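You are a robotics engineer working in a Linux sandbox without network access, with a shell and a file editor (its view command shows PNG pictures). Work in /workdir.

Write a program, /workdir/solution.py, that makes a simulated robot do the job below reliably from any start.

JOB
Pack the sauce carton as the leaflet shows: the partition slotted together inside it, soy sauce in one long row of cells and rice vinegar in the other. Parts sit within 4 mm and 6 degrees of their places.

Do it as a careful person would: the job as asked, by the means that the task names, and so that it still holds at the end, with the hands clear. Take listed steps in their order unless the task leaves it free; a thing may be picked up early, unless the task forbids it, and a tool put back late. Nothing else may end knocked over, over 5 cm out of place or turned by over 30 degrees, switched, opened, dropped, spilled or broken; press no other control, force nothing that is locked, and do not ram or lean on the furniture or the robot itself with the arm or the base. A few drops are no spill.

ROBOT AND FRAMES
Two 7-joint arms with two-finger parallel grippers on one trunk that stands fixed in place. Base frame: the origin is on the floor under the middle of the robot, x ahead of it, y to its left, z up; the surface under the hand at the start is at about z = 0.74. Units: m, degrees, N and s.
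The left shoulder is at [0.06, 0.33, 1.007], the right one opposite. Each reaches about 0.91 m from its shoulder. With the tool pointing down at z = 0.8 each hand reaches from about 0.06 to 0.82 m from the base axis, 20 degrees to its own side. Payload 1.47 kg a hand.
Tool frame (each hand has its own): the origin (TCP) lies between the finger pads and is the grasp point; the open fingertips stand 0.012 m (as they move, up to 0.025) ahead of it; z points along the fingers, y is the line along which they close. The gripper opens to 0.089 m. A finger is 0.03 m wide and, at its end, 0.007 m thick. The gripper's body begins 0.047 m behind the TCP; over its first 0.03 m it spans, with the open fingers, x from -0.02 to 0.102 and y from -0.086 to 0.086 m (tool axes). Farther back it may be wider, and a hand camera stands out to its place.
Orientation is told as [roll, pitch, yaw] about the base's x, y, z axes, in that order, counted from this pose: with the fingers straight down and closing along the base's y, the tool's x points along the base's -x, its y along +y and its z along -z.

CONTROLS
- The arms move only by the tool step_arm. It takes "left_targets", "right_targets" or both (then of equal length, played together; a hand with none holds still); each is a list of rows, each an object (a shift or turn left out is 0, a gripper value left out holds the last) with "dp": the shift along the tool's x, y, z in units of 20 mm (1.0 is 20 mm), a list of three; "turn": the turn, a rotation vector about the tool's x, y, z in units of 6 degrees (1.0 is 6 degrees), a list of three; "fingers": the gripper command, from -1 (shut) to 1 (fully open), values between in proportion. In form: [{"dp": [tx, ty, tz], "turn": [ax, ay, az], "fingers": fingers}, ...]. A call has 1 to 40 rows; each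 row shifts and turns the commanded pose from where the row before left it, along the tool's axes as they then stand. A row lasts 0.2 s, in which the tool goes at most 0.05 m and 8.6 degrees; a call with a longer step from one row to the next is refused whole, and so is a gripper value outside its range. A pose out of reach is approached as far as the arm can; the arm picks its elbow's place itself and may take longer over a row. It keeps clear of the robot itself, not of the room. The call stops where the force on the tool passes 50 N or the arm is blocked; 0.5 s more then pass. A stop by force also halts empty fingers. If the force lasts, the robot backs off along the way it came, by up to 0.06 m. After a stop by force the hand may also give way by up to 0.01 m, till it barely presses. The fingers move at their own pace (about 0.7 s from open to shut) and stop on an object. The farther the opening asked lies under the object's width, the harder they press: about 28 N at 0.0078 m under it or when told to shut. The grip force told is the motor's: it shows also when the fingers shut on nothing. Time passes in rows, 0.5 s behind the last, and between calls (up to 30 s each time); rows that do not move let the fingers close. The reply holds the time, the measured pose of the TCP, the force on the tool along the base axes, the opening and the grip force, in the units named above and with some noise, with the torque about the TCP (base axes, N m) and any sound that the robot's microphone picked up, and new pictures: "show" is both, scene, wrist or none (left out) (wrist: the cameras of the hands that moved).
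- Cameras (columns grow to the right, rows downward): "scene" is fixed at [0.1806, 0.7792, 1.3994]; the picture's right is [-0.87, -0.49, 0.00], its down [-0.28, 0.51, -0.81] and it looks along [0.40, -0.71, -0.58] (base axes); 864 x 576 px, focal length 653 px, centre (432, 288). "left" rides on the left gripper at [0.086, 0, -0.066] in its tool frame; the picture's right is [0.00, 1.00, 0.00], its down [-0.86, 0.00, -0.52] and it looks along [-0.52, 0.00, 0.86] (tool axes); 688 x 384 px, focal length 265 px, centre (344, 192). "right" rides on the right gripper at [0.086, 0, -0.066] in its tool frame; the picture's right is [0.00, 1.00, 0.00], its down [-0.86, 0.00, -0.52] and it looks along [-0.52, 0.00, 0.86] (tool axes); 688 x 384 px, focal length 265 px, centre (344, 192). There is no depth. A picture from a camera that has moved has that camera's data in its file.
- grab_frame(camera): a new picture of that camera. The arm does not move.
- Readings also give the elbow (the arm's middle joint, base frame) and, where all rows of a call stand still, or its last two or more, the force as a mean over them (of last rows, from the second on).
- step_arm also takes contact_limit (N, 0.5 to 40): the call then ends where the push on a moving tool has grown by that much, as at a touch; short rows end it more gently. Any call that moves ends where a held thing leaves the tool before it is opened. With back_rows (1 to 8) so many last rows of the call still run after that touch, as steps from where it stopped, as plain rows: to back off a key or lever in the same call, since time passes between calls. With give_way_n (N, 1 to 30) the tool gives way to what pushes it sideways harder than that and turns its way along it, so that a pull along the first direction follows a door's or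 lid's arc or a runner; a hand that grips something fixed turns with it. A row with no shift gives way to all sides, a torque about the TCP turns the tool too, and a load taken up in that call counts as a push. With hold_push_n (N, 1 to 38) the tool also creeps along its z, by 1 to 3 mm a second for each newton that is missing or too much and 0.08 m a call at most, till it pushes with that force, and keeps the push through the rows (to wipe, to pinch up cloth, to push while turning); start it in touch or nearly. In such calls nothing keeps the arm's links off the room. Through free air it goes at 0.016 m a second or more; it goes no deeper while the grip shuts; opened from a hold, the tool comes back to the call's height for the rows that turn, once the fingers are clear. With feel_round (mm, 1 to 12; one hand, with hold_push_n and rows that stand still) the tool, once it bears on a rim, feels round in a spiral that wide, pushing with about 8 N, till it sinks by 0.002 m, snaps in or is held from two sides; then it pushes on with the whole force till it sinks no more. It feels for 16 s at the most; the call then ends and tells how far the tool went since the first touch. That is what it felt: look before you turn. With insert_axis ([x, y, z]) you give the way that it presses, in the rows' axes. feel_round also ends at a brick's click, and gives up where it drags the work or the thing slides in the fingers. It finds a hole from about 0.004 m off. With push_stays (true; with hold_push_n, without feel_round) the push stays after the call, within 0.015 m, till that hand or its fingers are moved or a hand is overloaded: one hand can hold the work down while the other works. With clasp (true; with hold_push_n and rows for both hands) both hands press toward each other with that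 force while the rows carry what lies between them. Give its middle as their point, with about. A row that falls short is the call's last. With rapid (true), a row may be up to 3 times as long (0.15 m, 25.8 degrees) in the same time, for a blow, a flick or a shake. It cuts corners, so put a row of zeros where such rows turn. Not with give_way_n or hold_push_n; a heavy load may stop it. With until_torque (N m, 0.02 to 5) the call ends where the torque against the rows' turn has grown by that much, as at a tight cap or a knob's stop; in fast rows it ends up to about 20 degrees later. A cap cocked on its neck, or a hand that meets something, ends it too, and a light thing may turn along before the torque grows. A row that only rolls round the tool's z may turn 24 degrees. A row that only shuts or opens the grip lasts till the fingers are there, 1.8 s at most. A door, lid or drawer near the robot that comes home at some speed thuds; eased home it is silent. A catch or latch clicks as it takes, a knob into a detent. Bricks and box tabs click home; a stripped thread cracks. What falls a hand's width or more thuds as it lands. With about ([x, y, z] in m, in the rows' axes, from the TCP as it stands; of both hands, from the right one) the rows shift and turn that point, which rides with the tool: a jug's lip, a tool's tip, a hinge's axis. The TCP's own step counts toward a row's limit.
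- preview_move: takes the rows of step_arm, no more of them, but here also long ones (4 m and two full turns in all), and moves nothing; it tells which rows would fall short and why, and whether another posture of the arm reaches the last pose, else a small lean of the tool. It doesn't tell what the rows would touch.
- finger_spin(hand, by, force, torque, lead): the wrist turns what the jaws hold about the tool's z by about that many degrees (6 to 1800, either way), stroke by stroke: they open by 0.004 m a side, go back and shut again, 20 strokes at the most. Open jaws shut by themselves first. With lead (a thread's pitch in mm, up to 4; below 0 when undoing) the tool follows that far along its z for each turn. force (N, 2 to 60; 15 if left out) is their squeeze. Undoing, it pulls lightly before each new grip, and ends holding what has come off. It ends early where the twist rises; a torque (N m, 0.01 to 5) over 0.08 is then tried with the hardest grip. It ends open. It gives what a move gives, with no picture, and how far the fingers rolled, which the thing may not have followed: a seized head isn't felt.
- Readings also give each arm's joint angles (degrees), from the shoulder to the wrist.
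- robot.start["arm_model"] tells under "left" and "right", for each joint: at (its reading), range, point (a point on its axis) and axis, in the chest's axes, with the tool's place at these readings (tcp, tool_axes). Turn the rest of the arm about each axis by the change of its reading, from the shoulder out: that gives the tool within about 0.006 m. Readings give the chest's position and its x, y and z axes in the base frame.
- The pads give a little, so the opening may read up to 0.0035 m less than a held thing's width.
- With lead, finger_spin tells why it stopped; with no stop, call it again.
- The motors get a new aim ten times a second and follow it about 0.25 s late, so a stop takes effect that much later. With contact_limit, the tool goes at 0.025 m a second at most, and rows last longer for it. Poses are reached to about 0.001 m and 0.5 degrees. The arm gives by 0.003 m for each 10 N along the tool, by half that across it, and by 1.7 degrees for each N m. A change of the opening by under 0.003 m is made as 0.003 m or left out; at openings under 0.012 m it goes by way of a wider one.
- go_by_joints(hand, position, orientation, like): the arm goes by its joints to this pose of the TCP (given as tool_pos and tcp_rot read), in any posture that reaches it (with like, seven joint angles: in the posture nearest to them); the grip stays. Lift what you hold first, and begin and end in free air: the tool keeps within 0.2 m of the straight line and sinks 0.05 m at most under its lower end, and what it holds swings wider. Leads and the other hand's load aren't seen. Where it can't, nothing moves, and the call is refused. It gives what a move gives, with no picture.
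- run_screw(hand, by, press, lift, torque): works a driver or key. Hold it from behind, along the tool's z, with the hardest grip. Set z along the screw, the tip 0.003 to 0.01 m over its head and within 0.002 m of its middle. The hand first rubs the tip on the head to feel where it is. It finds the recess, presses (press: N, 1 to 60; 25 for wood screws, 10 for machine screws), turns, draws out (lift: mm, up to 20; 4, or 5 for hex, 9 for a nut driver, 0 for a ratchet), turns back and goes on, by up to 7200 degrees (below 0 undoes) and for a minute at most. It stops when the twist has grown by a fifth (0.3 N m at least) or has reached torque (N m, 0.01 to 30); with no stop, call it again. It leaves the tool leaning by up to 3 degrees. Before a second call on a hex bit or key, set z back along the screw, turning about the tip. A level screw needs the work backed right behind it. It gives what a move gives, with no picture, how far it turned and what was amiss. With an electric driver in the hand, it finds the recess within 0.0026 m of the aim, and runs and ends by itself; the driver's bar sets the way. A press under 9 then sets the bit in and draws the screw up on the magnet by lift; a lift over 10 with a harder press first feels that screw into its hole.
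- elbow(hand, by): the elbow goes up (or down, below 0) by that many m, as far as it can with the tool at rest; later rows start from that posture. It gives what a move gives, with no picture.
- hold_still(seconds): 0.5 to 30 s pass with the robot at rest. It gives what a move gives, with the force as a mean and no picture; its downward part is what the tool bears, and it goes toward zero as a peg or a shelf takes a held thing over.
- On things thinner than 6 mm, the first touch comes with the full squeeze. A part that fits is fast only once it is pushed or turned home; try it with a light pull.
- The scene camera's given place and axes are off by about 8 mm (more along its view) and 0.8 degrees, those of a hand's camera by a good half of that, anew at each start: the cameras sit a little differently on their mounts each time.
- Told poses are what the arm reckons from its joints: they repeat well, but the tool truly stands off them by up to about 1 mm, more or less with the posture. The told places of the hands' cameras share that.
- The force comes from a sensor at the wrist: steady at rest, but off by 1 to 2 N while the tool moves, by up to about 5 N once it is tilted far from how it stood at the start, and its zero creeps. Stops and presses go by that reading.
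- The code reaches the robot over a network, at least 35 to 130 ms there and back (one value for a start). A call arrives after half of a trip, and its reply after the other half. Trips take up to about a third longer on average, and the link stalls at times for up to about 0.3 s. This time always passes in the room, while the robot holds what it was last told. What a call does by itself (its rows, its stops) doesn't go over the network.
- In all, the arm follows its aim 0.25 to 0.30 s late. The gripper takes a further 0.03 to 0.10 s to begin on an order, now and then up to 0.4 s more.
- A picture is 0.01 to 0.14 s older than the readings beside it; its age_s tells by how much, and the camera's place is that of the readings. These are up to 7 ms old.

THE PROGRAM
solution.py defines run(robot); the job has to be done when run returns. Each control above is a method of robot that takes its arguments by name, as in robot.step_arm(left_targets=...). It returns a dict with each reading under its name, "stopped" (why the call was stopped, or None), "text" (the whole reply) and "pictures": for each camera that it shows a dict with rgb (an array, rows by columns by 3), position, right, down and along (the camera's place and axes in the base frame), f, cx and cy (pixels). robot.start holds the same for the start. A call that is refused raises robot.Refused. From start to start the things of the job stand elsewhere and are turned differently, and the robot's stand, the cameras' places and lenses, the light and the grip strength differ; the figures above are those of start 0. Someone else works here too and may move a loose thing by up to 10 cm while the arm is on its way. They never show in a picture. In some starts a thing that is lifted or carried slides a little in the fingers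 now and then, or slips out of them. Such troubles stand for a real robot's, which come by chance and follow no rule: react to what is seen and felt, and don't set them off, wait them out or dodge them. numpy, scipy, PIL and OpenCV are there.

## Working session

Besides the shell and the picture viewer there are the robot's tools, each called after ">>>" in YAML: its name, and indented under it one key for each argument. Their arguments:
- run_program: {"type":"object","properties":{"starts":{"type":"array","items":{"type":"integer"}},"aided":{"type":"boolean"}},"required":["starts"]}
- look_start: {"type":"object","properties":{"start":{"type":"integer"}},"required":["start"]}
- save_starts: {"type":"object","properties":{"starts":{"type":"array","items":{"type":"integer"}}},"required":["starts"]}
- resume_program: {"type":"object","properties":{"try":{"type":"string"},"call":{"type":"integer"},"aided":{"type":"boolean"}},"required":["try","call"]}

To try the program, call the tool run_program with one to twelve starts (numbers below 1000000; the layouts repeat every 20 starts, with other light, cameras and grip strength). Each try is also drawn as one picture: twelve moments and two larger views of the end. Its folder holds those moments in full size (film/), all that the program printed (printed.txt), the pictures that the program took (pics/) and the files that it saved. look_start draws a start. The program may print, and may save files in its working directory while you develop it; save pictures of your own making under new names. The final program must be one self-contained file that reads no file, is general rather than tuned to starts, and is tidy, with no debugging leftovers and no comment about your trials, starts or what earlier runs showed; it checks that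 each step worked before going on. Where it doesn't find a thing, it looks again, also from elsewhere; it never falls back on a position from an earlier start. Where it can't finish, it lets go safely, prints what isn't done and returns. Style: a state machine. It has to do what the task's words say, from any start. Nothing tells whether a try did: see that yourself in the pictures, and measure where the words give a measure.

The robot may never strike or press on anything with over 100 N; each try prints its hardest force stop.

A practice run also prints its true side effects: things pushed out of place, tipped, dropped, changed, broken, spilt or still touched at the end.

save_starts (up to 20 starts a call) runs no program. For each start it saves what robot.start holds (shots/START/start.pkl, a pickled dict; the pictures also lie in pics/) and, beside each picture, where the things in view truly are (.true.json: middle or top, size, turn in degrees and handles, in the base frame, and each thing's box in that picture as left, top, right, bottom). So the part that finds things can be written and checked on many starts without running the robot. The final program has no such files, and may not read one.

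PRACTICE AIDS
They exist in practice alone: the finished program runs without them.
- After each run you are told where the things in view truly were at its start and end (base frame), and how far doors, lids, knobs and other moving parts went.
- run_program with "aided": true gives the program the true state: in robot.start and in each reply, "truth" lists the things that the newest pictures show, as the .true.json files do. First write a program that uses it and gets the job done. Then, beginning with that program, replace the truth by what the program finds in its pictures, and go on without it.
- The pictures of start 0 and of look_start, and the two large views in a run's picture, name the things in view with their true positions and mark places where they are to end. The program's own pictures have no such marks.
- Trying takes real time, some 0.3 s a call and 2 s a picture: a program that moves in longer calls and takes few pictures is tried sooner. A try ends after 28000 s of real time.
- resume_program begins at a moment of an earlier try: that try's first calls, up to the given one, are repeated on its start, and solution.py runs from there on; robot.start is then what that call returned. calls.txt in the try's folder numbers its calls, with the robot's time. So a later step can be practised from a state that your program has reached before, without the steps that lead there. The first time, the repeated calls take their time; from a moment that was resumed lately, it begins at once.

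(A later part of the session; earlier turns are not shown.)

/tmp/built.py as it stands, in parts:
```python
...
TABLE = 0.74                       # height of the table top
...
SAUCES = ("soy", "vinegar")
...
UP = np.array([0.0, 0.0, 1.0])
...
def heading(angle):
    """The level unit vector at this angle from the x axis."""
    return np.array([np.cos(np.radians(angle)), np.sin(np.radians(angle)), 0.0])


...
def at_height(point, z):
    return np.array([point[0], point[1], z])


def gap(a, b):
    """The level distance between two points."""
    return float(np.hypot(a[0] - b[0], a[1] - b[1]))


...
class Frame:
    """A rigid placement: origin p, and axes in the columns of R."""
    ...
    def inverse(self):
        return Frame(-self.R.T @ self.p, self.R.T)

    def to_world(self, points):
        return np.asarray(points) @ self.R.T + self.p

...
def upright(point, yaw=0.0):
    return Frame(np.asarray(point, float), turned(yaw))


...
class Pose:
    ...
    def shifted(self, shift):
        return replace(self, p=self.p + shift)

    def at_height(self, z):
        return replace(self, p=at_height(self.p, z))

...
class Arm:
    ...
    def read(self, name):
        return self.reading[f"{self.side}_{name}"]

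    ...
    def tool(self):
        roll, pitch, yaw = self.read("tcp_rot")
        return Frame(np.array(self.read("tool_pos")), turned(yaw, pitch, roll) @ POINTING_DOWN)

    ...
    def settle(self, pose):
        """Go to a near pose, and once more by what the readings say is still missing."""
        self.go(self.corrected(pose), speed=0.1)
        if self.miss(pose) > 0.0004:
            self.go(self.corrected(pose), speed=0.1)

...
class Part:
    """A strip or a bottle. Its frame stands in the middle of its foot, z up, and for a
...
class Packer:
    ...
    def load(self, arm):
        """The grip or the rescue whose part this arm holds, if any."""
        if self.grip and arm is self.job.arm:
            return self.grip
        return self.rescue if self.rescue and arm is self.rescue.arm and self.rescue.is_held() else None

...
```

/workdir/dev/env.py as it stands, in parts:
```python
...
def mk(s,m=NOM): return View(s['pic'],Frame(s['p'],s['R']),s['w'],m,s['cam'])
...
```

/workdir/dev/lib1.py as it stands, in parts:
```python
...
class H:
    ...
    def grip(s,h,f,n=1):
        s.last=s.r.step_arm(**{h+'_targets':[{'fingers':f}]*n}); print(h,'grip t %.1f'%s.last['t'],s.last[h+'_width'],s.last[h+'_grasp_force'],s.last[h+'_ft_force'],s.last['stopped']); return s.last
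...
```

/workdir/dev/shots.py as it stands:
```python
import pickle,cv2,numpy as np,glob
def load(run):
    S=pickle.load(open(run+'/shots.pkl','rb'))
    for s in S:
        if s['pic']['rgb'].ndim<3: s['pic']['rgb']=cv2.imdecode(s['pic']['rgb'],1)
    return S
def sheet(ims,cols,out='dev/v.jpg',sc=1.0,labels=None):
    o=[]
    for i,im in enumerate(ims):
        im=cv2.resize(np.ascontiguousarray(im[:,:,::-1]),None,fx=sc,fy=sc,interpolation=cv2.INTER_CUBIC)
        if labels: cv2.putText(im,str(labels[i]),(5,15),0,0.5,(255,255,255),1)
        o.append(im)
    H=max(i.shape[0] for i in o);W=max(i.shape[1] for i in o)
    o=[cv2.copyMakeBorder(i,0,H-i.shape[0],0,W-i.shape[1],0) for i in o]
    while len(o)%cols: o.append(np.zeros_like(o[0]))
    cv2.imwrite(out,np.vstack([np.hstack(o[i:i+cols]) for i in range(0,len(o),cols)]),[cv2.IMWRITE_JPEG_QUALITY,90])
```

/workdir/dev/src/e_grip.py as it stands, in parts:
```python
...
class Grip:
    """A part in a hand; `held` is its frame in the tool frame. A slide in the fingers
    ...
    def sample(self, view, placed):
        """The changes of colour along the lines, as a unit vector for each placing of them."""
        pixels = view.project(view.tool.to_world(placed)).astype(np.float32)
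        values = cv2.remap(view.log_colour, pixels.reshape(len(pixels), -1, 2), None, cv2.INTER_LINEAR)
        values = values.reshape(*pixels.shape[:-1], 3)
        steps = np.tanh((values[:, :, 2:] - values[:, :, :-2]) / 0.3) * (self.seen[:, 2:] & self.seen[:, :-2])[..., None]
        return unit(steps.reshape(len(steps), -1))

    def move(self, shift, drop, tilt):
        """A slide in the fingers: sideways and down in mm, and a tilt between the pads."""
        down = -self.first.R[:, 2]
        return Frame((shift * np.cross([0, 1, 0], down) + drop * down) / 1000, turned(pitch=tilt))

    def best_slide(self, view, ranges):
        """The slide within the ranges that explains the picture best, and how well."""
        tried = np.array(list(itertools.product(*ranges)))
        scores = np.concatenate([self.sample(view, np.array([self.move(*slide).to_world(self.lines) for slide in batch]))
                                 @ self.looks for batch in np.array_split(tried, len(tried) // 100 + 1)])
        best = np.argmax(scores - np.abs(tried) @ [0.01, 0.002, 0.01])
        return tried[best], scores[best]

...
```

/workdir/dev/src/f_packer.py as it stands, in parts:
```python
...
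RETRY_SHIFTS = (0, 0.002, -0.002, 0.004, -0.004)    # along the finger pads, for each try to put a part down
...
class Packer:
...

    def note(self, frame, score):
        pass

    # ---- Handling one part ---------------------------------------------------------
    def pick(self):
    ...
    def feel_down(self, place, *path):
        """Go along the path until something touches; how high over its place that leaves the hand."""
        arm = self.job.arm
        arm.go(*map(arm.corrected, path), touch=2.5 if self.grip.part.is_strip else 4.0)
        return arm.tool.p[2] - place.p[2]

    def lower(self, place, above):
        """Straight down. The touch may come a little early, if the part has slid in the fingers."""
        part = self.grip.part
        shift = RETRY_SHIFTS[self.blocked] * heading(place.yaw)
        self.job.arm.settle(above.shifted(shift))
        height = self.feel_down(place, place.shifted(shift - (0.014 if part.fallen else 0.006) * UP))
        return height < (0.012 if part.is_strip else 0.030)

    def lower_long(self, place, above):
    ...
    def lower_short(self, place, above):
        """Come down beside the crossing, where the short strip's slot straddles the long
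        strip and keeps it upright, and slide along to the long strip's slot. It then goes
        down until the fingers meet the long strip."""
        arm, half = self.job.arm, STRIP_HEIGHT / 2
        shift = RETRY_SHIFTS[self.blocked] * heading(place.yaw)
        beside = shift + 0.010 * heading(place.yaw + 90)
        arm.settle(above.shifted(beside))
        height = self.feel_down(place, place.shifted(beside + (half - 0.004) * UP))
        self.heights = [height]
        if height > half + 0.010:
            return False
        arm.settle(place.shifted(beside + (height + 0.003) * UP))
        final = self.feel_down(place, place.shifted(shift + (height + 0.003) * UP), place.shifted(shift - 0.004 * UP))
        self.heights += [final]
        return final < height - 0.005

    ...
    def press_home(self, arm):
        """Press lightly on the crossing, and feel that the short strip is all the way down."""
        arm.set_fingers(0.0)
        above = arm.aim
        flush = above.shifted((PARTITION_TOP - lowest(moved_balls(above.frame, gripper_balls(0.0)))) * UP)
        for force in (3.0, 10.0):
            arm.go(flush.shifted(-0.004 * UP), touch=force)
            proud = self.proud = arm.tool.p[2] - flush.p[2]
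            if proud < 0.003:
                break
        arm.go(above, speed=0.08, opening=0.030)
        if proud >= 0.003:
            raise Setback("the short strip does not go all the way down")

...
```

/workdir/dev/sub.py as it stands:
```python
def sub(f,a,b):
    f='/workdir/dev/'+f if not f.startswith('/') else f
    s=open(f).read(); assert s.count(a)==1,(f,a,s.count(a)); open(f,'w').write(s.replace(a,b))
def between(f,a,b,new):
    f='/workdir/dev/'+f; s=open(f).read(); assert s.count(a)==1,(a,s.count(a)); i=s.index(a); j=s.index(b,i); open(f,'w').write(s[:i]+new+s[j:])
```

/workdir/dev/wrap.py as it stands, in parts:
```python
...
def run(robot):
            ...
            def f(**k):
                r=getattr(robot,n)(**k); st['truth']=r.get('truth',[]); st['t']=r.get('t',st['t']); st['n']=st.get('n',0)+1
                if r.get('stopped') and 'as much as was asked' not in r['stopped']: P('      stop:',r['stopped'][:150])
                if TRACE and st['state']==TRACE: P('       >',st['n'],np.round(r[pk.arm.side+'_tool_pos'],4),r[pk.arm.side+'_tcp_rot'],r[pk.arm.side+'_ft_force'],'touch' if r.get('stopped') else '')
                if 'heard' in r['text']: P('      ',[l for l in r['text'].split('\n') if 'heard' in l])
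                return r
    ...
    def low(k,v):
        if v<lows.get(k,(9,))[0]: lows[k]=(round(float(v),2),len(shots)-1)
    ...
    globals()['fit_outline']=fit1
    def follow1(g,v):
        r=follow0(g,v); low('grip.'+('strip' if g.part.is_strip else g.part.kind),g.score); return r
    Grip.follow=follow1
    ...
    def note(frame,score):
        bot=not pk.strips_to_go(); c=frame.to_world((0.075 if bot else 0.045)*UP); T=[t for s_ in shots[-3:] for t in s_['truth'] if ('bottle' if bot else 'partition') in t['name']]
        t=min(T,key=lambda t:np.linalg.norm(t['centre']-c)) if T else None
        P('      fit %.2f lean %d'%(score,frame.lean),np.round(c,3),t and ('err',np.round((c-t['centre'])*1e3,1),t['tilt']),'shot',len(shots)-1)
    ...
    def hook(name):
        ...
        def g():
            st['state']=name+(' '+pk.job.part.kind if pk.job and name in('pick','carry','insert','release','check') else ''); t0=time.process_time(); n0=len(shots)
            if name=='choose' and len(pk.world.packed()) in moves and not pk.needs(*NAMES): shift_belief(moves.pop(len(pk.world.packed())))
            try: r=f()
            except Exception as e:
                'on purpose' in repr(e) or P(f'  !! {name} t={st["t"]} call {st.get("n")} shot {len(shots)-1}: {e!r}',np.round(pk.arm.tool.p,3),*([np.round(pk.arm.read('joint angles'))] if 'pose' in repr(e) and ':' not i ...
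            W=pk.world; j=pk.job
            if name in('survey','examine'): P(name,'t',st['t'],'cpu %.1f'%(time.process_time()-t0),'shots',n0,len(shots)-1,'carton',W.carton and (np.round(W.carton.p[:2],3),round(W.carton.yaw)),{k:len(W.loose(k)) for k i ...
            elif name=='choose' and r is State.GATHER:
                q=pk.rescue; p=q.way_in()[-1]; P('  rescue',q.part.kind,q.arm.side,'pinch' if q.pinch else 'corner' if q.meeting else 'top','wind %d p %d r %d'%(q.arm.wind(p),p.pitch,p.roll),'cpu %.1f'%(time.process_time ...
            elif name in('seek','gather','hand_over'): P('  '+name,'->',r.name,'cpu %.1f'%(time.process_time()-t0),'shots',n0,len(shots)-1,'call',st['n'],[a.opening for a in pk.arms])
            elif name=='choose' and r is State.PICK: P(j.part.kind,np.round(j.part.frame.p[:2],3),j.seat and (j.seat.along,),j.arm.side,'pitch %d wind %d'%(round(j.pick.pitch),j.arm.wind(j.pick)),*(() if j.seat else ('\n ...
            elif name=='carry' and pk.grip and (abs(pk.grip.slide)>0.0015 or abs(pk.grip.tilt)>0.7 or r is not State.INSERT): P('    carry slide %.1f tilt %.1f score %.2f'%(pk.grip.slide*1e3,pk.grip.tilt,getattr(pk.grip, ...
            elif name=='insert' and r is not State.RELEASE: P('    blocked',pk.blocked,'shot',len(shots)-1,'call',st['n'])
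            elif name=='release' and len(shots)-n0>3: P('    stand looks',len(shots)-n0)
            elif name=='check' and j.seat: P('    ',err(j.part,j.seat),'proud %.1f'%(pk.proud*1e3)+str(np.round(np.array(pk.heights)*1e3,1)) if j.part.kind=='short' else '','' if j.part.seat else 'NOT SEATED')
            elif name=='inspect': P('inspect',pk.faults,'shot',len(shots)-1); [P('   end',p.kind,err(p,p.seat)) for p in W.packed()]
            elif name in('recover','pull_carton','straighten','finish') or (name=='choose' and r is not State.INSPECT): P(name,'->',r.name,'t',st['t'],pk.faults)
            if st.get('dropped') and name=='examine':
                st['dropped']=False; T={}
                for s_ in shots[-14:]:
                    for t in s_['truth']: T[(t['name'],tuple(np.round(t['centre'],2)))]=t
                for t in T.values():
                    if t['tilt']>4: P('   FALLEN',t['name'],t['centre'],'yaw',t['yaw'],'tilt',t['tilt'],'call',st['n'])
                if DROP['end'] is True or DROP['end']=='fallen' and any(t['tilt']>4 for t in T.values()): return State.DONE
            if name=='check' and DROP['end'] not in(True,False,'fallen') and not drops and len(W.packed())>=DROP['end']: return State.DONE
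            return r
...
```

```bash
cd /workdir/dev; python3 - <<'EOF'
exec(open('/workdir/dev/sub.py').read())
between('src/e_grip.py','''    def best_slide(self''','''        self.held, self.slide, self.tilt =''','''    def best_slide(self, view, ranges):
        """The likeliest slide within the ranges: its merit, how well it explains the picture,
        and the slide. A bottle's swing looks much like a shift, which is rarer."""
        tried = np.array(list(itertools.product(*ranges)))
        scores = np.concatenate([self.sample(view, np.array([self.move(*slide).to_world(self.lines) for slide in batch]))
                                 @ self.looks for batch in np.array_split(tried, len(tried) // 100 + 1)])
        merits = scores - np.abs(tried) @ ([0.01, 0.002, 0.01] if self.part.is_strip else [0.025, 0.002, 0.02])
        best = merits.argmax()
        return merits[best], scores[best], tuple(tried[best])

    def follow(self, view):
        """Update `held` from a new picture. False if the part can't be made out in it."""
        if self.part.is_strip:
            least, enough = 0.45, 0.82
            searches = [(np.arange(-3, 3.1, 0.5), np.arange(-3, 14.1, 0.5), np.arange(-3, 3.1, 0.5)),
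                        (np.arange(-4, 4.1, 1.0), np.arange(-6, 30.1, 1.0), np.arange(-15, 15.1, 0.75))]
        else:
            least, enough = 0.55, 0.65
            searches = [(np.arange(-14, 14.1, 1.0), np.arange(-3, 34.1, 1.0), [0.0]),
                        (np.arange(-12, 12.1, 1.5), np.arange(-3, 34.1, 1.5), np.r_[-15:-1, 2:16])]
        merit, score, slide = -1.0, 0.0, None
        for ranges in searches:
            if merit < enough:
                *_, rough = self.best_slide(view, ranges)
                fine = [value + np.linspace(-0.5, 0.5, 7) * (len(tried) > 1) for value, tried in zip(rough, ranges)]
                merit, score, slide = max((merit, score, slide), self.best_slide(view, fine))
        self.score = score
        if score < least:
            return False
''')
EOF
cd /workdir; cat > /tmp/t4.py <<'EOF'
exec(open('/workdir/dev/env.py').read())
out=[]
for run in sys.argv[2:]:
    S=load(run); g=None
    for i,s in enumerate(S):
        t=s['tag'].split()
        if len(t)<2 or t[1] not in SAUCES: g=None; continue
        if t[0]=='pick':
            g=None
            if 0.024<s['w']<0.029 and abs(s['p'][2]-0.88)<0.006:
                v=mk(s,Frame(*s['mount'])); part=Part(t[1],upright(at_height(s['p'],TABLE))); g=Grip(part,v.tool.inverse()@part.frame,v); i0=i
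        elif t[0]=='carry' and g and 0.024<s['w']<0.029:
            T=[x for x in s['truth'] if 'bottle' in x['name'] and gap(x['centre'],s['p'])<0.04 and x['centre'][2]>0.83]
            if not T or '036_start205' in run: continue
            v=mk(s,Frame(*s['mount'])); k=g.follow(v); f=v.tool@g.held
            out.append((run,i,T[0]['tilt'],f.lean,g.score,g.slide,g.tilt,(f.to_world(0.075*UP)-T[0]['centre'])@v.tool.R*1e3))
pickle.dump(out,open(sys.argv[1],'wb'))
EOF
R=($(ls -d runs/*/shots.pkl | xargs -n1 dirname | awk -F'[/_]' '$2>=18 && $2!=23 && $2!=46 && $2!=41')); export OMP_NUM_THREADS=1 OPENBLAS_NUM_THREADS=1; h=$((${#R[@]}*2/5)); (timeout 560 python3 /tmp/t4.py /tmp/s1.pkl ${R[@]:0:$h} > /tmp/c1.txt 2>&1 &) ; sleep 3; timeout 560 python3 /tmp/t4.py /tmp/s2.pkl ${R[@]:$h} > /tmp/c2.txt 2>&1; sleep 15; cat /tmp/c1.txt /tmp/c2.txt; python3 - <<'EOF'
import pickle,numpy as np
np.set_printoptions(suppress=True)
O=pickle.load(open('/tmp/s1.pkl','rb'))+pickle.load(open('/tmp/s2.pkl','rb'))
print(len(O),np.percentile(np.abs([o[-1] for o in O]),[50,90,99],axis=0).round(1))
for run,i,t,lean,sc,sl,tilt,e in O:
    if abs(e[0])>2.6 or abs(e[2])>3.5 or abs(lean-t)>1.9: print(run[5:],i,'true',t,'lean %.1f score %.2f slide %.1f'%(lean,sc,sl*1e3),e.round(1))
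EOF
```

```text
1221 [[0.5 0.4 0.3]
 [1.3 1.  0.9]
 [3.1 1.8 4.3]]
019_start74 76 true 0 lean 1.5 score 0.81 slide 4.7 [-1.   0.   3.6]
032_start150 62 true 1 lean 1.9 score 0.78 slide 16.5 [-1.9  1.2  5.2]
032_start150 66 true 0 lean 0.1 score 0.52 slide 0.0 [-1.2  0.2  4.1]
032_start150 67 true 1 lean 0.8 score 0.51 slide 0.0 [-1.2  0.2  4. ]
033_start153 109 true 0 lean 1.6 score 0.58 slide 4.5 [ 1.1  0.7 -3.6]
035_start152 338 true 0 lean 0.1 score 0.72 slide 30.4 [ 2.7 -0.  -0.2]
036_start206 118 true 1 lean 0.3 score 0.84 slide 12.0 [-1.3  0.9  4.7]
036_start210 58 true 1 lean 0.0 score 0.82 slide 0.0 [-3.3  0.6  0.7]
036_start210 59 true 1 lean 0.2 score 0.85 slide 0.0 [-3.5  1.3  0.2]
036_start210 63 true 1 lean 0.0 score 0.89 slide 0.0 [-2.6  0.7  0.2]
036_start210 74 true 1 lean 0.3 score 0.71 slide 0.8 [-3.  -0.6 -1.9]
036_start210 78 true 1 lean 0.1 score 0.84 slide 0.4 [-3.1  1.8 -0. ]
036_start210 79 true 1 lean 0.3 score 0.88 slide 0.0 [-3.1  0.9  0.3]
036_start210 93 true 1 lean 0.0 score 0.84 slide 0.4 [-2.7  1.4  0.1]
037_start214 115 true 0 lean 2.1 score 0.68 slide 21.4 [-3.6 -0.1  8. ]
037_start214 116 true 0 lean 2.1 score 0.68 slide 21.1 [-3.8  0.3  7.3]
037_start214 117 true 0 lean 2.2 score 0.66 slide 21.5 [-3.5 -0.1  8.6]
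037_start214 118 true 0 lean 2.2 score 0.67 slide 21.5 [-3.5 -0.1  8.6]
037_start214 119 true 2 lean 0.7 score 0.75 slide 21.1 [-3.4 -0.1  8.1]
037_start218 199 true 0 lean 0.0 score 0.54 slide 0.0 [1.3 0.6 4.3]
037_start218 200 true 0 lean 0.4 score 0.51 slide 0.0 [ 0.9 -0.   4. ]
047_start248 50 true 0 lean 0.7 score 0.57 slide 2.1 [ 1.2 -0.3 -4.4]
047_start248 84 true 6 lean 5.3 score 0.76 slide 4.5 [-3.5 -0.7  3.5]
047_start248 85 true 6 lean 5.1 score 0.78 slide 4.5 [-4.   0.1  3.6]
047_start248 129 true 3 lean 1.5 score 0.81 slide 7.6 [-3.7 -0.4  3.6]
047_start248 130 true 3 lean 2.5 score 0.86 slide 4.9 [-3.  -0.6  1.3]
047_start253 48 true 6 lean 4.9 score 0.71 slide 10.1 [-2.6 -1.2  4.1]
047_start253 49 true 2 lean 0.9 score 0.75 slide 10.1 [-2.9 -1.2  4.1]
047_start253 83 true 7 lean 5.0 score 0.71 slide 11.5 [-2.5 -1.   6.1]
047_start253 108 true 9 lean 7.8 score 0.72 slide 17.1 [-3.4 -1.6  5.2]
047_start253 128 true 3 lean 2.1 score 0.85 slide 12.3 [-2.3 -1.3  4.6]
047_start254 53 true 9 lean 8.3 score 0.71 slide 5.4 [-2.9  1.3  4. ]
047_start254 79 true 0 lean 0.2 score 0.83 slide 2.9 [-2.6  0.7  1.4]
047_start254 88 true 6 lean 5.2 score 0.77 slide 5.9 [-2.1  0.4  3.6]
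047_start254 108 true 5 lean 3.1 score 0.77 slide 15.1 [-2.2 -0.   5.1]
```

```bash
cd /workdir/dev; python3 - <<'EOF'
exec(open('/workdir/dev/sub.py').read())
import re
f='/workdir/dev/src/f_packer.py'; s=open(f).read()
s=re.sub(r' +self\.note\(frame, score\)\n','',s)
s=s.replace('''    def note(self, frame, score):
        pass

''','').replace('        self.heights = [height]\n','').replace('        self.heights += [final]\n','').replace('proud = self.proud = ','proud = ')
open(f,'w').write(s)
sub('src/e_grip.py','        self.score = score\n','')
sub('src/f_packer.py','''        part = self.grip.part
        shift = RETRY_SHIFTS[self.blocked] * heading(place.yaw)
        self.job.arm.settle(above.shifted(shift))
        height = self.feel_down(place, place.shifted(shift - (0.014 if part.fallen else 0.006) * UP))
        return height < (0.012 if part.is_strip else 0.030)
''','''        shift = RETRY_SHIFTS[self.blocked] * heading(place.yaw)
        self.job.arm.settle(above.shifted(shift))
        height = self.feel_down(place, place.shifted(shift - 0.014 * UP))
        return height < (0.012 if self.grip.part.is_strip else 0.030)
''')
sub('wrap.py','''    def follow1(g,v):
        r=follow0(g,v); low(''','''    best0=Grip.best_slide
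    def best1(g,v,ranges):
        r=best0(g,v,ranges); g.cands.append(r); return r
    Grip.best_slide=best1
    def follow1(g,v):
        g.cands=[]; r=follow0(g,v); g.score=max(g.cands[1::2])[1]; low(''')
sub('wrap.py',"""'proud %.1f'%(pk.proud*1e3)+str(np.round(np.array(pk.heights)*1e3,1)) if j.part.kind=='short' else '',""","")
sub('wrap.py',"""(abs(pk.grip.slide)>0.0015 or""","""(getattr(pk.grip,'score',9)<0.55 or abs(pk.grip.slide)>0.0015 or""")
EOF
./build.sh; cat src/c_world.py src/d_wfallen.py src/e_rescue.py
```

```text
2499 solution.py
# ----------------------------------------------------------------------------------
# What is on the table, and what a hand may run into
# ----------------------------------------------------------------------------------
@dataclass(frozen=True)
class Seat:
    """The place of a part in the carton, counted in cells from the carton's middle."""
    kind: str
    along: float = 0.0
    across: float = 0.0

    def frame(self, carton):
        return carton @ upright([*(CELL * (self.along, self.across)), CARD], 90 if self.kind == "short" else 0)


SEATS = ([Seat("long")] + [Seat("short", along) for along in (0, 1, -1)]
         + [Seat(kind, along, across) for kind, across in zip(SAUCES, (0.5, -0.5)) for along in (1.5, 0.5, -0.5, -1.5)])


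@dataclass(eq=False)
class Part:
    """A strip or a bottle. Its frame stands in the middle of its foot, z up, and for a
    strip x along its length. It has a seat once it is packed."""
    kind: str
    frame: Frame
    seat: Seat = None
    fallen: bool = False    # a bottle that does not stand, or a strip that is neither in the holder nor in a seat

    @property
    def is_strip(self):
        return self.kind in STRIP_LENGTH

    @property
    def size(self):
        return np.array([STRIP_LENGTH[self.kind], CARD, STRIP_HEIGHT])

    @property
    def middle(self):
        return self.frame.to_world((STRIP_HEIGHT if self.is_strip else BOTTLE_HEIGHT) / 2 * UP)

    def balls(self):
        """Balls (x, y, z, radius) in its own frame that together stand for its shape."""
        if self.is_strip:
            half = STRIP_LENGTH[self.kind] / 2 - CARD
            return np.array([[x, 0, z, CARD] for x in np.linspace(-half, half, 9)
                             for z in np.linspace(CARD, STRIP_HEIGHT - CARD, 4)])
        foot = [[*(0.018 * heading(a))[:2], 0.006, 0.006] for a in range(0, 360, 45)]
        body = [[0, 0, z, BOTTLE_RADIUS] for z in (0.024, 0.05, 0.075)]
        return np.array(foot + body + [[0, 0, z, 0.016] for z in (0.110, 0.138)])

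    def hulls(self):
        """The corners of convex bodies that together stand for its shape."""
        if self.is_strip:
            return [box_corners(self.frame, self.size)]
        rings = [[r * heading(a) + z * UP for a in range(0, 360, 30)] for z, r in BOTTLE_PROFILE]
        return [self.frame.to_world(np.vstack(piece)) for piece in (rings[:4], rings[3:])]

    def distance(self, points):
        if self.is_strip:
            return box_distance(points, self.frame, self.size)
        local = self.frame.to_local(points)
        side = np.hypot(local[:, 0], local[:, 1]) - np.interp(local[:, 2], *BOTTLE_PROFILE.T)
        end = np.abs(local[:, 2] - BOTTLE_HEIGHT / 2) - BOTTLE_HEIGHT / 2
        return np.hypot(np.maximum(side, 0), np.maximum(end, 0)) + np.minimum(np.maximum(side, end), 0)


def box_distance(points, foot, size):
    """The signed distance from a box whose bottom face is centred on the frame `foot`."""
    over = np.abs(foot.to_local(points) - size[2] / 2 * UP) - size / 2
    return np.linalg.norm(np.maximum(over, 0), axis=1) + np.minimum(over.max(axis=1), 0)


def box_corners(foot, size):
    return foot.to_world(size * np.array(list(itertools.product((-0.5, 0.5), (-0.5, 0.5), (0, 1)))))


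def carton_walls(carton):
    length, width, height = CARTON
    return ([(carton @ upright([0, side * (width - CARD) / 2, 0]), np.array([length, CARD, height]))
             for side in (1, -1)]
            + [(carton @ upright([side * (length - CARD) / 2, 0, 0]), np.array([CARD, width, height]))
               for side in (1, -1)])


def leaflet_boxes(leaflet):
    """The slanted board and its base; the leaflet's frame is on its front foot, y to its back."""
    slope = np.degrees(np.arctan2(LEAFLET[1], LEAFLET[2]))
    return [(leaflet @ Frame(ORIGIN, turned(roll=-slope)), np.array([LEAFLET[0], 0.008, np.hypot(*LEAFLET[1:])])),
            (leaflet @ upright([0, LEAFLET_BASE[1] / 2, 0]), LEAFLET_BASE)]


def fingertip(opening):
    """How far the fingertips stand ahead of the tool point."""
    return 0.025 - 0.013 * (opening / FULL_OPENING) ** 2


def gripper_balls(opening):
    """Balls (x, y, z, radius) in the tool frame that stand for the gripper and its camera."""
    half, tip = opening / 2, fingertip(opening)
    finger = [[x, half + r, tip - back, r] for x in (-0.011, 0, 0.011)
              for back, r in ((0.004, 0.004), (0.014, 0.005), (0.026, 0.006), (0.038, 0.007))]
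    links = [[x, half + 0.014, tip - 0.052, 0.011] for x in (-0.008, 0.008)]
    links += [[0, 0.028 + 0.7 * half, tip - 0.076, 0.021], [0, 0.038 + 0.5 * half, -0.075, 0.026],
              [0, 0.018, -0.105, 0.040], [0, 0.018, -0.140, 0.040]]
    side = np.array(finger + links)
    rest = [[0.094, 0, -0.079, 0.028], [0.065, 0, -0.110, 0.020], [-0.060, 0, -0.135, 0.030],
            [0, 0, -0.190, 0.050], [0, 0, -0.250, 0.065]]
    return np.vstack([side, side * [1, -1, 1, 1], rest])


def moved_balls(frame, balls):
    return np.column_stack([frame.to_world(balls[:, :3]), balls[:, 3]])


def lowest(balls):
    return (balls[:, 2] - balls[:, 3]).min()


@dataclass
class World:
    """Where the things were last seen. `bare` lists points with bare table around them."""
    carton: Frame = None
    holder: Frame = None
    leaflet: Frame = None
    parts: list = field(default_factory=list)
    bare: list = field(default_factory=list)

    def loose(self, *kinds):
        return [part for part in self.parts if part.kind in kinds and not part.seat]

    def packed(self):
        return [part for part in self.parts if part.seat]

    def open_seats(self):
        return [seat for seat in SEATS if all(part.seat != seat for part in self.parts)]

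    def move_carton(self, carton):
        """Take in a new place of the carton; what is packed goes with it. While it is
        empty, its y axis (the side of the soy sauce) points away from the robot."""
        if self.packed():
            carton = upright(carton.p, self.carton.yaw + wrap(carton.yaw - self.carton.yaw, 180))
            for part in self.packed():
                part.frame = carton @ self.carton.inverse() @ part.frame
        elif carton.R[:, 1] @ heading(20) < 0:
            carton = carton @ upright(ORIGIN, 180)
        self.carton = carton

    def boxes(self):
        return ((carton_walls(self.carton) if self.carton else [])
                + ([(self.holder, HOLDER)] if self.holder else [])
                + (leaflet_boxes(self.leaflet) if self.leaflet else []))

    def without(self, *parts):
        return replace(self, parts=[part for part in self.parts if part not in parts])

    def hulls(self):
        return [box_corners(*box) for box in self.boxes()] + [hull for part in self.parts for hull in part.hulls()]

    def distance(self, points):
        """The signed distance of each point from the nearest thing."""
        distances = [points[:, 2] - TABLE]
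        distances += [box_distance(points, *box) for box in self.boxes()]
        distances += [part.distance(points) for part in self.parts]
        return np.min(distances, axis=0)

    def clearance(self, balls):
        """The smallest gap between these balls and anything on the table."""
        return float((self.distance(balls[:, :3]) - balls[:, 3]).min())

    def clearance_along(self, poses, balls):
        steps = [poses[0]] + waypoints(poses, 0.012, 6.0)
        return self.clearance(np.vstack([moved_balls(pose.frame, balls) for pose in steps]))


# ----------------------------------------------------------------------------------
# Finding a part that has fallen, in any attitude
# ----------------------------------------------------------------------------------
def known_lines(world):
    """The ends of the holder's slots (turned either way), of the upper edges of things
    that stand, and of all edges of the fallen strips found so far."""
    boxes = world.boxes() + [(part.frame, part.size) for part in world.parts if part.is_strip]
    if world.holder:
        boxes += [(world.holder @ way @ upright(slot), np.array([STRIP_LENGTH[kind], CARD, HOLDER[2] - slot[2]]))
                  for kind, slot in HOLDER_SLOTS for way in EITHER_WAY]
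    tops = [frame.to_world(rectangle(*size)) for frame, size in boxes]
    sides = [part.frame.to_world(np.add(side, [0, y, 0])) for part in world.parts if part.fallen and part.is_strip
             for side in Face(part.kind).sides for y in (-CARD / 2, CARD / 2)]
    return [(a, b) for top in tops for a, b in zip(top, np.roll(top, 1, axis=0))] + sides


def sample(image, pixels):
    return cv2.remap(image, pixels.astype(np.float32), None, cv2.INTER_LINEAR)


class EdgeView:
    """The edges in a picture that are none of the known lines. Each pixel has its gradient
    of colour as a vector of twice the angle, measured against the gradients around it so
    that faint edges count like strong ones."""

    def __init__(self, view, known=()):
        self.view, self.camera, self.project = view, view.camera, view.project
        fine = np.log(cv2.GaussianBlur(view.rgb.astype(np.float32), (0, 0), 0.6) + 12)
        gx, gy = cv2.Scharr(fine, -1, 1, 0) / 32, cv2.Scharr(fine, -1, 0, 1) / 32
        energy, sight = (gx * gx + gy * gy).mean(axis=2), view.free_sight()
        plain = ramp(cv2.GaussianBlur(energy, (0, 0), 1.0), 0.03 ** 2, 0.012 ** 2)
        self.plain_card = ((2 * plain * view.cues["card"] - 1) * sight).astype(np.float32)
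        field = np.dstack([(gx * gx - gy * gy).mean(axis=2), (2 * gx * gy).mean(axis=2)])
        field *= (sight / (cv2.GaussianBlur(energy, (0, 0), 2.5) + 0.012 ** 2))[..., None]
        for ends in known:
            if view.camera.to_local(ends)[:, 2].min() > 0.03:
                cv2.line(field, *np.rint(view.project(np.array(ends))).astype(int), (0, 0), 4)
        self.fields = {0: field}

    def colour(self, cue, points, blur):
        if (cue, blur) not in self.fields:
            self.fields[cue, blur] = cv2.GaussianBlur(self.view.cues[cue], (0, 0), blur)
        return sample(self.fields[cue, blur], self.project(points))

    def fit(self, points, steps, blur):
        """How clearly an edge shows at each of the points, along its step."""
        if blur not in self.fields:
            self.fields[blur] = cv2.GaussianBlur(self.fields[0], (0, 0), blur) * float(np.hypot(blur, 0.8) / 2.5)
        pixels = self.project(points)
        way = unit(self.project(points + 0.1 * steps) - pixels)
        field = sample(self.fields[blur], pixels)
        return field[..., 0] * (way[..., 1] ** 2 - way[..., 0] ** 2) - field[..., 1] * 2 * way[..., 0] * way[..., 1]

    def straight_edges(self, others):
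        """The straight edges beside plain card, each as its two ends in space, at those
        heights at which the other pictures bear it out best."""
        grey = np.clip(110 * np.log(self.view.rgb.mean(axis=2) + 12) - 330, 0, 255).astype(np.uint8)
        lines = cv2.createLineSegmentDetector(cv2.LSD_REFINE_STD, 0.8, 0.6, 1.0).detect(grey)[0].reshape(-1, 2, 2)
        shares, spans = np.linspace(0.08, 0.92, 6)[:, None], lines[:, 1:] - lines[:, :1]
        beside = [sample(self.plain_card, lines[:, :1] + shares * spans + side * unit(spans[..., ::-1] * [1, -1])) for side in (5, -5)]
        heights = np.array(list(itertools.product(TABLE + np.arange(0, 0.14, 0.005), repeat=2)))
        for ends in lines[(np.mean(beside, axis=2).max(axis=0) > 0.3) & (np.linalg.norm(spans[:, 0], axis=1) > 13)]:
            rays = np.column_stack([(ends - self.view.centre) / self.view.focal, np.ones(2)]) @ self.camera.R.T
            tried = self.camera.p + ((heights - self.camera.p[2]) / np.minimum(rays[:, 2], -1e-3))[..., None] * rays
            lengths = np.linalg.norm(tried[:, 1] - tried[:, 0], axis=1)
            tried = tried[(lengths > 0.025) & (lengths < STRIP_LENGTH["long"] + 0.005)]
            if len(tried):
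                steps = tried[:, 1:] - tried[:, :1]
                scores = best_of([other.fit(tried[:, :1] + shares * steps, steps, 1.0).mean(axis=1) for other in others])
                if scores.max() > 0.3:
                    yield tried[scores.argmax()]


def best_of(scores, count=3):
    """The mean of the best few scores of the pictures; the others may have the thing hidden."""
    return np.sort(scores, axis=0)[-count:].mean(axis=0)


class Shape:
    """The looks of a kind of part. Many frames of it are tried at a time, as an array of
    origins and an array of axes. A subclass gives `middle` and `inside` (points of the
    part), `guesses` at its frame and their `scores` in a picture."""

    def is_possible(self, world, origins, axes):
        """Whether the part would be outside of everything else."""
        points = origins[:, None] + self.inside @ axes.transpose(0, 2, 1)
        depths = world.distance(points.reshape(-1, 3)).reshape(points.shape[:2])
        return (depths.min(axis=1) > -0.005) & (np.median(depths, axis=1) > -0.0005)

    def refine(self, views, frame, spread, blurs=(2.0, 2.0, 1.0, 1.0, 0.6)):
        """The frame near this one that fits best, and its score. For each blur, tries close
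        in on the best so far from `spread` (mm and degrees, along and about its own axes)."""
        random, mean = np.random.default_rng(0), np.zeros(6)
        for blur in blurs:
            scatter = np.diag(np.square(spread)) * blur / 2
            for _ in range(7):
                tried = np.vstack([mean, random.multivariate_normal(mean, scatter, 200)])
                axes = frame.R @ Rotation.from_rotvec(tried[:, 3:], degrees=True).as_matrix()
                origins = frame.to_world(self.middle + tried[:, :3] / 1000) - axes @ self.middle
                scores = best_of([self.scores(view, origins, axes, blur) for view in views])
                best = tried[np.argsort(scores)[-12:]]
                mean, scatter = best[-1], 0.3 * scatter + 0.7 * np.cov(best.T)
        return Frame(origins[scores.argmax()], axes[scores.argmax()]), scores.max()

    def find(self, views, world):
        """The few frames, best first, at which the pictures may show a part that is not in the world."""
        guesses = list(self.guesses(views, world))
        if not guesses:
            return []
        origins, axes = map(np.array, zip(*guesses))
        scores = best_of([self.scores(view, origins, axes, 2.0) for view in views]) * self.is_possible(world, origins, axes)
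        fits = []
        for _ in range(16):
            k = scores.argmax()
            frame, score = self.refine(views, Frame(origins[k], axes[k]), [3] * 6, (2.0, 1.0))
            if score > 0.25 and self.is_possible(world, frame.p[None], frame.R[None])[0]:
                fits.append((score, frame))
            scores[np.linalg.norm(origins - origins[k], axis=1) + 0.1 * np.linalg.norm(axes[:, :, 2] - axes[k, :, 2], axis=1) < 0.015] = -1
        frames = [frame for _, frame in sorted(fits, key=lambda fit: -fit[0])]
        return [frame for k, frame in enumerate(frames) if all(np.linalg.norm(frame.p - other.p) > 0.02 for other in frames[:k])][:3]


class Face(Shape):
    """The face of a strip, with its slots."""

    middle = STRIP_HEIGHT / 2 * UP
    good_score = 0.35

    def __init__(self, kind):
        half = STRIP_LENGTH[kind] / 2
        corners = [(-half, STRIP_HEIGHT), (-half, 0.006), (0.003 - half, 0)]
        for x in SLOTS[kind]:
            side = [(0.0055, 0), (0.0025, 0.006), (0.0025, STRIP_HEIGHT / 2)]
            corners += [(x - dx, z) for dx, z in side] + [(x + dx, z) for dx, z in side[::-1]]
        corners += [(half - 0.003, 0), (half, 0.006), (half, STRIP_HEIGHT)]
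        corners = np.array([(x, 0, STRIP_HEIGHT - z if kind == "long" else z) for x, z in corners])
        self.kind = kind
        self.sides = [(a, b) for a, b in zip(corners, np.roll(corners, -1, axis=0)) if np.linalg.norm(b - a) > 0.03]
        lines = [outline_through(side, 0.016 if abs(side[0][0]) > half - 0.004 else 0.010, False, cue="") for side in self.sides]
        self.points, self.steps = np.vstack([line.points for line in lines]), np.vstack([line.steps for line in lines])
        self.inside = np.array([(x, 0, z) for x in np.linspace(0.012 - half, half - 0.012, round(half / 0.014))
                                for z in (0.012, 0.045, 0.078) if min(abs(x - slot) for slot in SLOTS[kind]) > 0.01])

    def scores(self, view, origins, axes, blur):
        normals = axes[:, :, 1]
        slant = (unit(view.camera.p - origins - STRIP_HEIGHT / 2 * axes[:, :, 2]) * normals).sum(axis=1)
        near_side = (origins + CARD / 2 * np.sign(slant)[:, None] * normals)[:, None]
        turn = axes.transpose(0, 2, 1)
        edges = view.fit(near_side + self.points @ turn, self.steps @ turn, blur).mean(axis=1)
        plain = sample(view.plain_card, view.project(near_side + self.inside @ turn)).mean(axis=1)
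        return edges * (0.6 + 0.4 * plain) * ramp(np.abs(slant), 0.1, 0.35)

    def along_edge(self, a, b):
        """The frames that have a corner at either end of this edge, and a side along it."""
        origins, axes = [], []
        rolls = Rotation.from_rotvec(np.outer(np.arange(0, 360, 6), unit(b - a)), degrees=True)
        for start, end in self.sides:
            if np.linalg.norm(b - a) < np.linalg.norm(end - start) + 0.012:
                turns = (rolls * Rotation.align_vectors(b - a, end - start)[0]).as_matrix()
                origins += [a - turns @ start, b - turns @ end]
                axes += [turns, turns]
        return (np.vstack(origins), np.vstack(axes)) if axes else (np.zeros((0, 3)), np.zeros((0, 3, 3)))

    def part_at(self, frame):
        return Part(self.kind, frame, fallen=True)

    def guesses(self, views, world):
        for view in views:
            others = [other for other in views if np.linalg.norm(other.camera.p - view.camera.p) > 0.03]
            for a, b in view.straight_edges(others):
                origins, axes = self.along_edge(a, b)
                if len(origins):
                    yield from ((origins[k], axes[k]) for k in np.argsort(self.scores(view, origins, axes, 2.0))[-8:])


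class Body(Shape):
    """The outside of a bottle. It has its colour on its label, and from its neck up."""

    middle = BOTTLE_HEIGHT / 2 * UP
    good_score = 0.24
    heights = np.array([0.003, 0.013, 0.024, 0.036, 0.048, 0.060, 0.073, 0.088, 0.102, 0.116, 0.130, 0.146])
    coloured = (heights > 0.020) & (heights < 0.066) | (heights > 0.110)
    radii = np.interp(heights, *BOTTLE_PROFILE.T)[:, None]

    def __init__(self, kind):
        self.kind = kind
        self.inside = np.vstack([0.7 * self.radii * heading(a) + self.heights[:, None] * UP for a in range(0, 360, 90)])

    def scores(self, view, origins, axes, blur):
        axis = axes[:, None, :, 2]
        centres = origins[:, None] + self.heights[:, None] * axis
        aside = self.radii * unit(np.cross(axis, view.camera.p - centres))
        near = np.cross(aside, axis)
        surface = np.hstack([centres + np.sin(a) * aside + np.cos(a) * near for a in (-0.9, 0, 0.9)])
        beside = np.hstack([centres + side * (aside + 0.005 * unit(aside)) for side in (1, -1)])
        colour = view.colour(self.kind, surface, blur)
        coloured = np.tile(self.coloured, 3)
        looks = (colour[:, coloured].mean(axis=1) - colour[:, ~coloured].mean(axis=1)
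                 - view.colour(self.kind, beside, blur).mean(axis=1) - view.colour("table", surface, blur).mean(axis=1))
        outline = view.fit(np.hstack([centres + aside, centres - aside]), 0.01 * axis, blur).mean(axis=1)
        return 0.6 * looks + 0.25 * outline

    def part_at(self, frame):
        """The bottle, with its frame spun so that y is level."""
        if frame.lean < 8:
            return Part(self.kind, upright(frame.p))
        return Part(self.kind, Frame(frame.p, turned(bearing(frame.R[:, 2]), frame.lean)), fallen=True)

    def guesses(self, views, world):
        """All attitudes, with the neck or the label where no known bottle explains its colour."""
        hulls = [hull for part in world.parts if part.kind == self.kind for hull in part.hulls()]
        levels = np.arange(0.02, 0.16, 0.015)
        colour = np.array([cv2.blur(plan_view([view.view for view in views], self.kind, level, hulls), (5, 5)) for level in levels])
        points = np.array([np.dstack([MAP, np.full(MAP.shape[:2], TABLE + level)]) for level in levels])[colour > 0.15]
        colour = colour[colour > 0.15] * (world.distance(points) > 0.004)
        axes = np.array([turned(yaw, lean) for lean in range(10, 180, 10) for yaw in np.arange(0, 360, 10 / np.sin(np.radians(lean)))])
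        for _ in range(min(16, len(points))):
            point = points[colour.argmax()]
            colour[np.linalg.norm(points - point, axis=1) < 0.02] = -1
            for anchor in (0.130, 0.043):
                origins = point - anchor * axes[:, :, 2]
                scores = best_of([self.scores(view, origins, axes, 2.0) for view in views]) * self.is_possible(world, origins, axes)
                yield from ((origins[k], axes[k]) for k in np.argsort(scores)[-8:])


def shape_of(kind):
    return Face(kind) if kind in STRIP_LENGTH else Body(kind)


# ----------------------------------------------------------------------------------
# Planning how to take up a fallen strip
# ----------------------------------------------------------------------------------
PINCH_OPENING = 0.056
PINCH_WIDTH = 0.0505
FACE_OPENING = 0.022


def top_holds(kind, depth=0.008):
    """Ways to hold a strip by its top edge, from which it can be packed; the middle first."""
    return [Pose(np.array([x, 0, STRIP_HEIGHT - depth]), yaw, pitch).frame.inverse()
            for x in (0, 0.035, -0.035, 0.085, -0.085) if abs(x) < STRIP_LENGTH[kind] / 2
            for pitch in (0, 15, 30, -15) for yaw in (0, 180)]


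def corner_holds(kind, depth):
    """Ways to hold a strip by its faces at one of its corners."""
    corners = [(STRIP_HEIGHT - depth, pitch) for pitch in range(30, 121, 15)] + [(depth, pitch) for pitch in range(60, 211, 15)]
    hands = [Pose(np.array([STRIP_LENGTH[kind] / 2 - depth, 0, z]), 0, pitch).frame for z, pitch in corners]
    return [(end @ hand @ wrist).inverse() for hand, end, wrist in itertools.product(hands, EITHER_WAY, EITHER_WAY)]


def pinch_holds(kind):
    """Ways to pinch a strip that lies on its face: the edge of one finger in the mouth of
    a slot, and that of the other on the end of the strip beside it."""
    slot = np.array([SLOTS[kind][-1], 0, STRIP_HEIGHT * (kind == "long")])
    mouth = Frame(slot, turned(roll=180 * (kind == "long")))
    across, _, inward = turned(pitch=-13).T
    hands = []
    for pitch, down in itertools.product((0, -15, -30, -45, 15, 30), np.array([[0, 1, 0], [0, -1, 0]])):
        tips = Frame(np.array([0.0035, 0, 0.004]) + PINCH_OPENING / 2 * across + CARD / 2 * down,
                     np.column_stack([inward, np.cross(down, inward), down]) @ turned(pitch=pitch))
        hands.append(mouth @ tips @ upright([-FINGER_WIDTH / 2, 0, -fingertip(PINCH_OPENING)]))
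    return [(end @ hand @ wrist).inverse() for hand, end, wrist in itertools.product(hands, EITHER_WAY, EITHER_WAY)]


@dataclass
class Rescue:
    """A way to take up a fallen strip, and the carry that follows. With a `meeting`
    (the strip's frame there), the other hand takes it over for that carry."""
    arm: Arm
    part: Part
    held: Frame
    pinch: bool
    carry: Carry = None
    meeting: Frame = None

    @property
    def opening(self):
        return PINCH_OPENING if self.pinch else FACE_OPENING

    def is_held(self):
        return is_holding(self.arm, PINCH_WIDTH if self.pinch else CARD)

    def way_in(self):
        """The hand's poses on its way to the strip; the last is the grasp."""
        pick = self.arm.unwound(pose_of(self.part.frame @ self.held.inverse(), 0))
        if not self.pinch:
            return [pick.shifted(-0.06 * pick.frame.R[:, 2]), pick]
        edgewise = unit(at_height(pick.frame.R[:, 0], 0))
        inward = self.part.frame.R[:, 2] * (-1 if self.part.kind == "long" else 1)
        outside = pick.shifted(-0.008 * np.sign(edgewise @ inward) * edgewise)
        return [outside.shifted(0.06 * UP), outside, pick]

    def way_out(self):
        """The shift that frees the strip: along its slots if these are steep, else straight up."""
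        axis = self.part.frame.R[:, 2]
        return LIFT * (axis * np.sign(axis[2]) if abs(axis[2]) > 0.7 else UP)

    def cost(self):
        """Steep fingers are better, so is the nearer arm, and a pinched strip is best held under the camera."""
        out_of_sight = self.pinch and self.held.to_world(STRIP_HEIGHT / 2 * UP)[0] < 0
        return round(self.way_in()[0].frame.R[2, 2], 1) + 0.2 * gap(self.arm.shoulder, self.part.frame.p) + 0.3 * out_of_sight

    def is_open(self, world, margin):
        """Whether the hand can get to the strip and away with it. A pinch goes right down
        to what the strip lies on, so it is judged a little above that."""
        path = self.way_in()
        path.append(path[-1].shifted(self.way_out()))
        if path[0].frame.R[2, 2] > -0.5 or min(map(self.arm.slack, path)) < 0.01:
            return False
        balls = gripper_balls(self.opening)
        balls[:, 3] += np.where(balls[:, 3] > 0.01, margin, 0.002)
        path = [pose.shifted(0.004 * self.pinch * UP) for pose in path]
        return world.without(self.part).clearance_along(path, balls) >= 0


def plan_meeting(world, rescue, other_arm, held):
    """The strip's frame for a handover in the air: both hands slant down to it alike,
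    each from its own side. None if they would be in each other's way."""
    giver, taker = rescue.held.inverse(), held.inverse()
    first, second = moved_balls(giver, gripper_balls(rescue.opening)), moved_balls(taker, gripper_balls(0.030))
    gaps = np.linalg.norm(first[:, None, :3] - second[:, :3], axis=2) - first[:, None, 3] - second[:, 3]
    a, b = giver.R[:, 2], taker.R[:, 2]
    if gaps.min() < 0.008 or a @ b < -0.5:
        return None
    for swing, x in itertools.product((0, 25, -25), (0.42, 0.36)):
        axes = Rotation.align_vectors([-UP, heading(swing - 90 * rescue.arm.sign)], unit(np.array([a + b, a - b])))[0].as_matrix()
        frame = Frame(np.array([x, 0, 1.03]) - axes @ (giver.p + taker.p) / 2, axes)
        poses = [(arm, arm.unwound(pose_of(frame @ hand, 0))) for arm, hand in ((rescue.arm, giver), (other_arm, taker))]
        if (all(arm.slack(pose) > 0.02 and abs(arm.wind(pose) - 180) < 110 for arm, pose in poses)
                and world.clearance(moved_balls(frame, np.vstack([first, second]))) > 0.03):
            return frame
    return None


def rescues(world, arms, part, seat):
    """The ways to take a fallen strip to a seat, or without one to a free spot; best first."""
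    rest = world.without(part)
    spots = free_spots(rest, (0.45, 0.0))
    spots.sort(key=lambda spot: -min(rest.distance(at_height(spot.p, 1.0)[None] - 0.14 * UP)[0], 0.11))

    def carry_for(arm, held):
        """Should the strip not go into its seat, it is set down on the free spot."""
        def can_place(frame, seat):
            return placings(rest, arm, Part(part.kind, frame), held, frame, seat)

        if seat and not can_place(seat.frame(world.carton), seat):
            return None
        spot = next((spot for spot in spots[:60] if can_place(spot, None)), None)
        return spot and Carry(arm, Part(part.kind, spot), held, None, spot, seat)

    def open_ways(holds, pinch, margin):
        ways = [Rescue(arm, part, held, pinch) for held in holds for arm in arms]
        return (way for way in sorted(ways, key=Rescue.cost) if way.is_open(world, margin))

    for margin in (0.012, 0.005):
        for way in itertools.chain(*(open_ways(top_holds(part.kind, depth), False, margin) for depth in (0.008, -0.008))):
            way.carry = carry_for(way.arm, way.held)
            if way.carry:
                yield way
        for way in itertools.chain(*(open_ways(corner_holds(part.kind, depth), False, margin) for depth in (0.010, 0.0)),
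                                   open_ways(pinch_holds(part.kind), True, margin)):
            taker = next(arm for arm in arms if arm is not way.arm)
            for held in top_holds(part.kind):
                way.meeting = plan_meeting(rest, way, taker, held)
                way.carry = way.meeting and carry_for(taker, held)
                if way.carry:
                    yield way
                    break


def plan_rescue(world, arms, skip):
    """The next fallen strip to take up, the highest first, passing over `skip` ways that
    have been tried. One whose turn has not come is moved only if it is at the carton."""
    seat = world.open_seats()[0]
    for part in sorted((part for part in world.loose(*STRIP_LENGTH) if part.fallen), key=lambda part: -part.middle[2]):
        points = moved_balls(part.frame, part.balls())[:, :3]
        if part.kind == seat.kind or box_distance(points, world.carton, CARTON).min() < 0.03:
            ways = list(itertools.islice(rescues(world, arms, part, seat if part.kind == seat.kind else None), skip + 1))
            if ways:
                return ways[-1]
    return None
```

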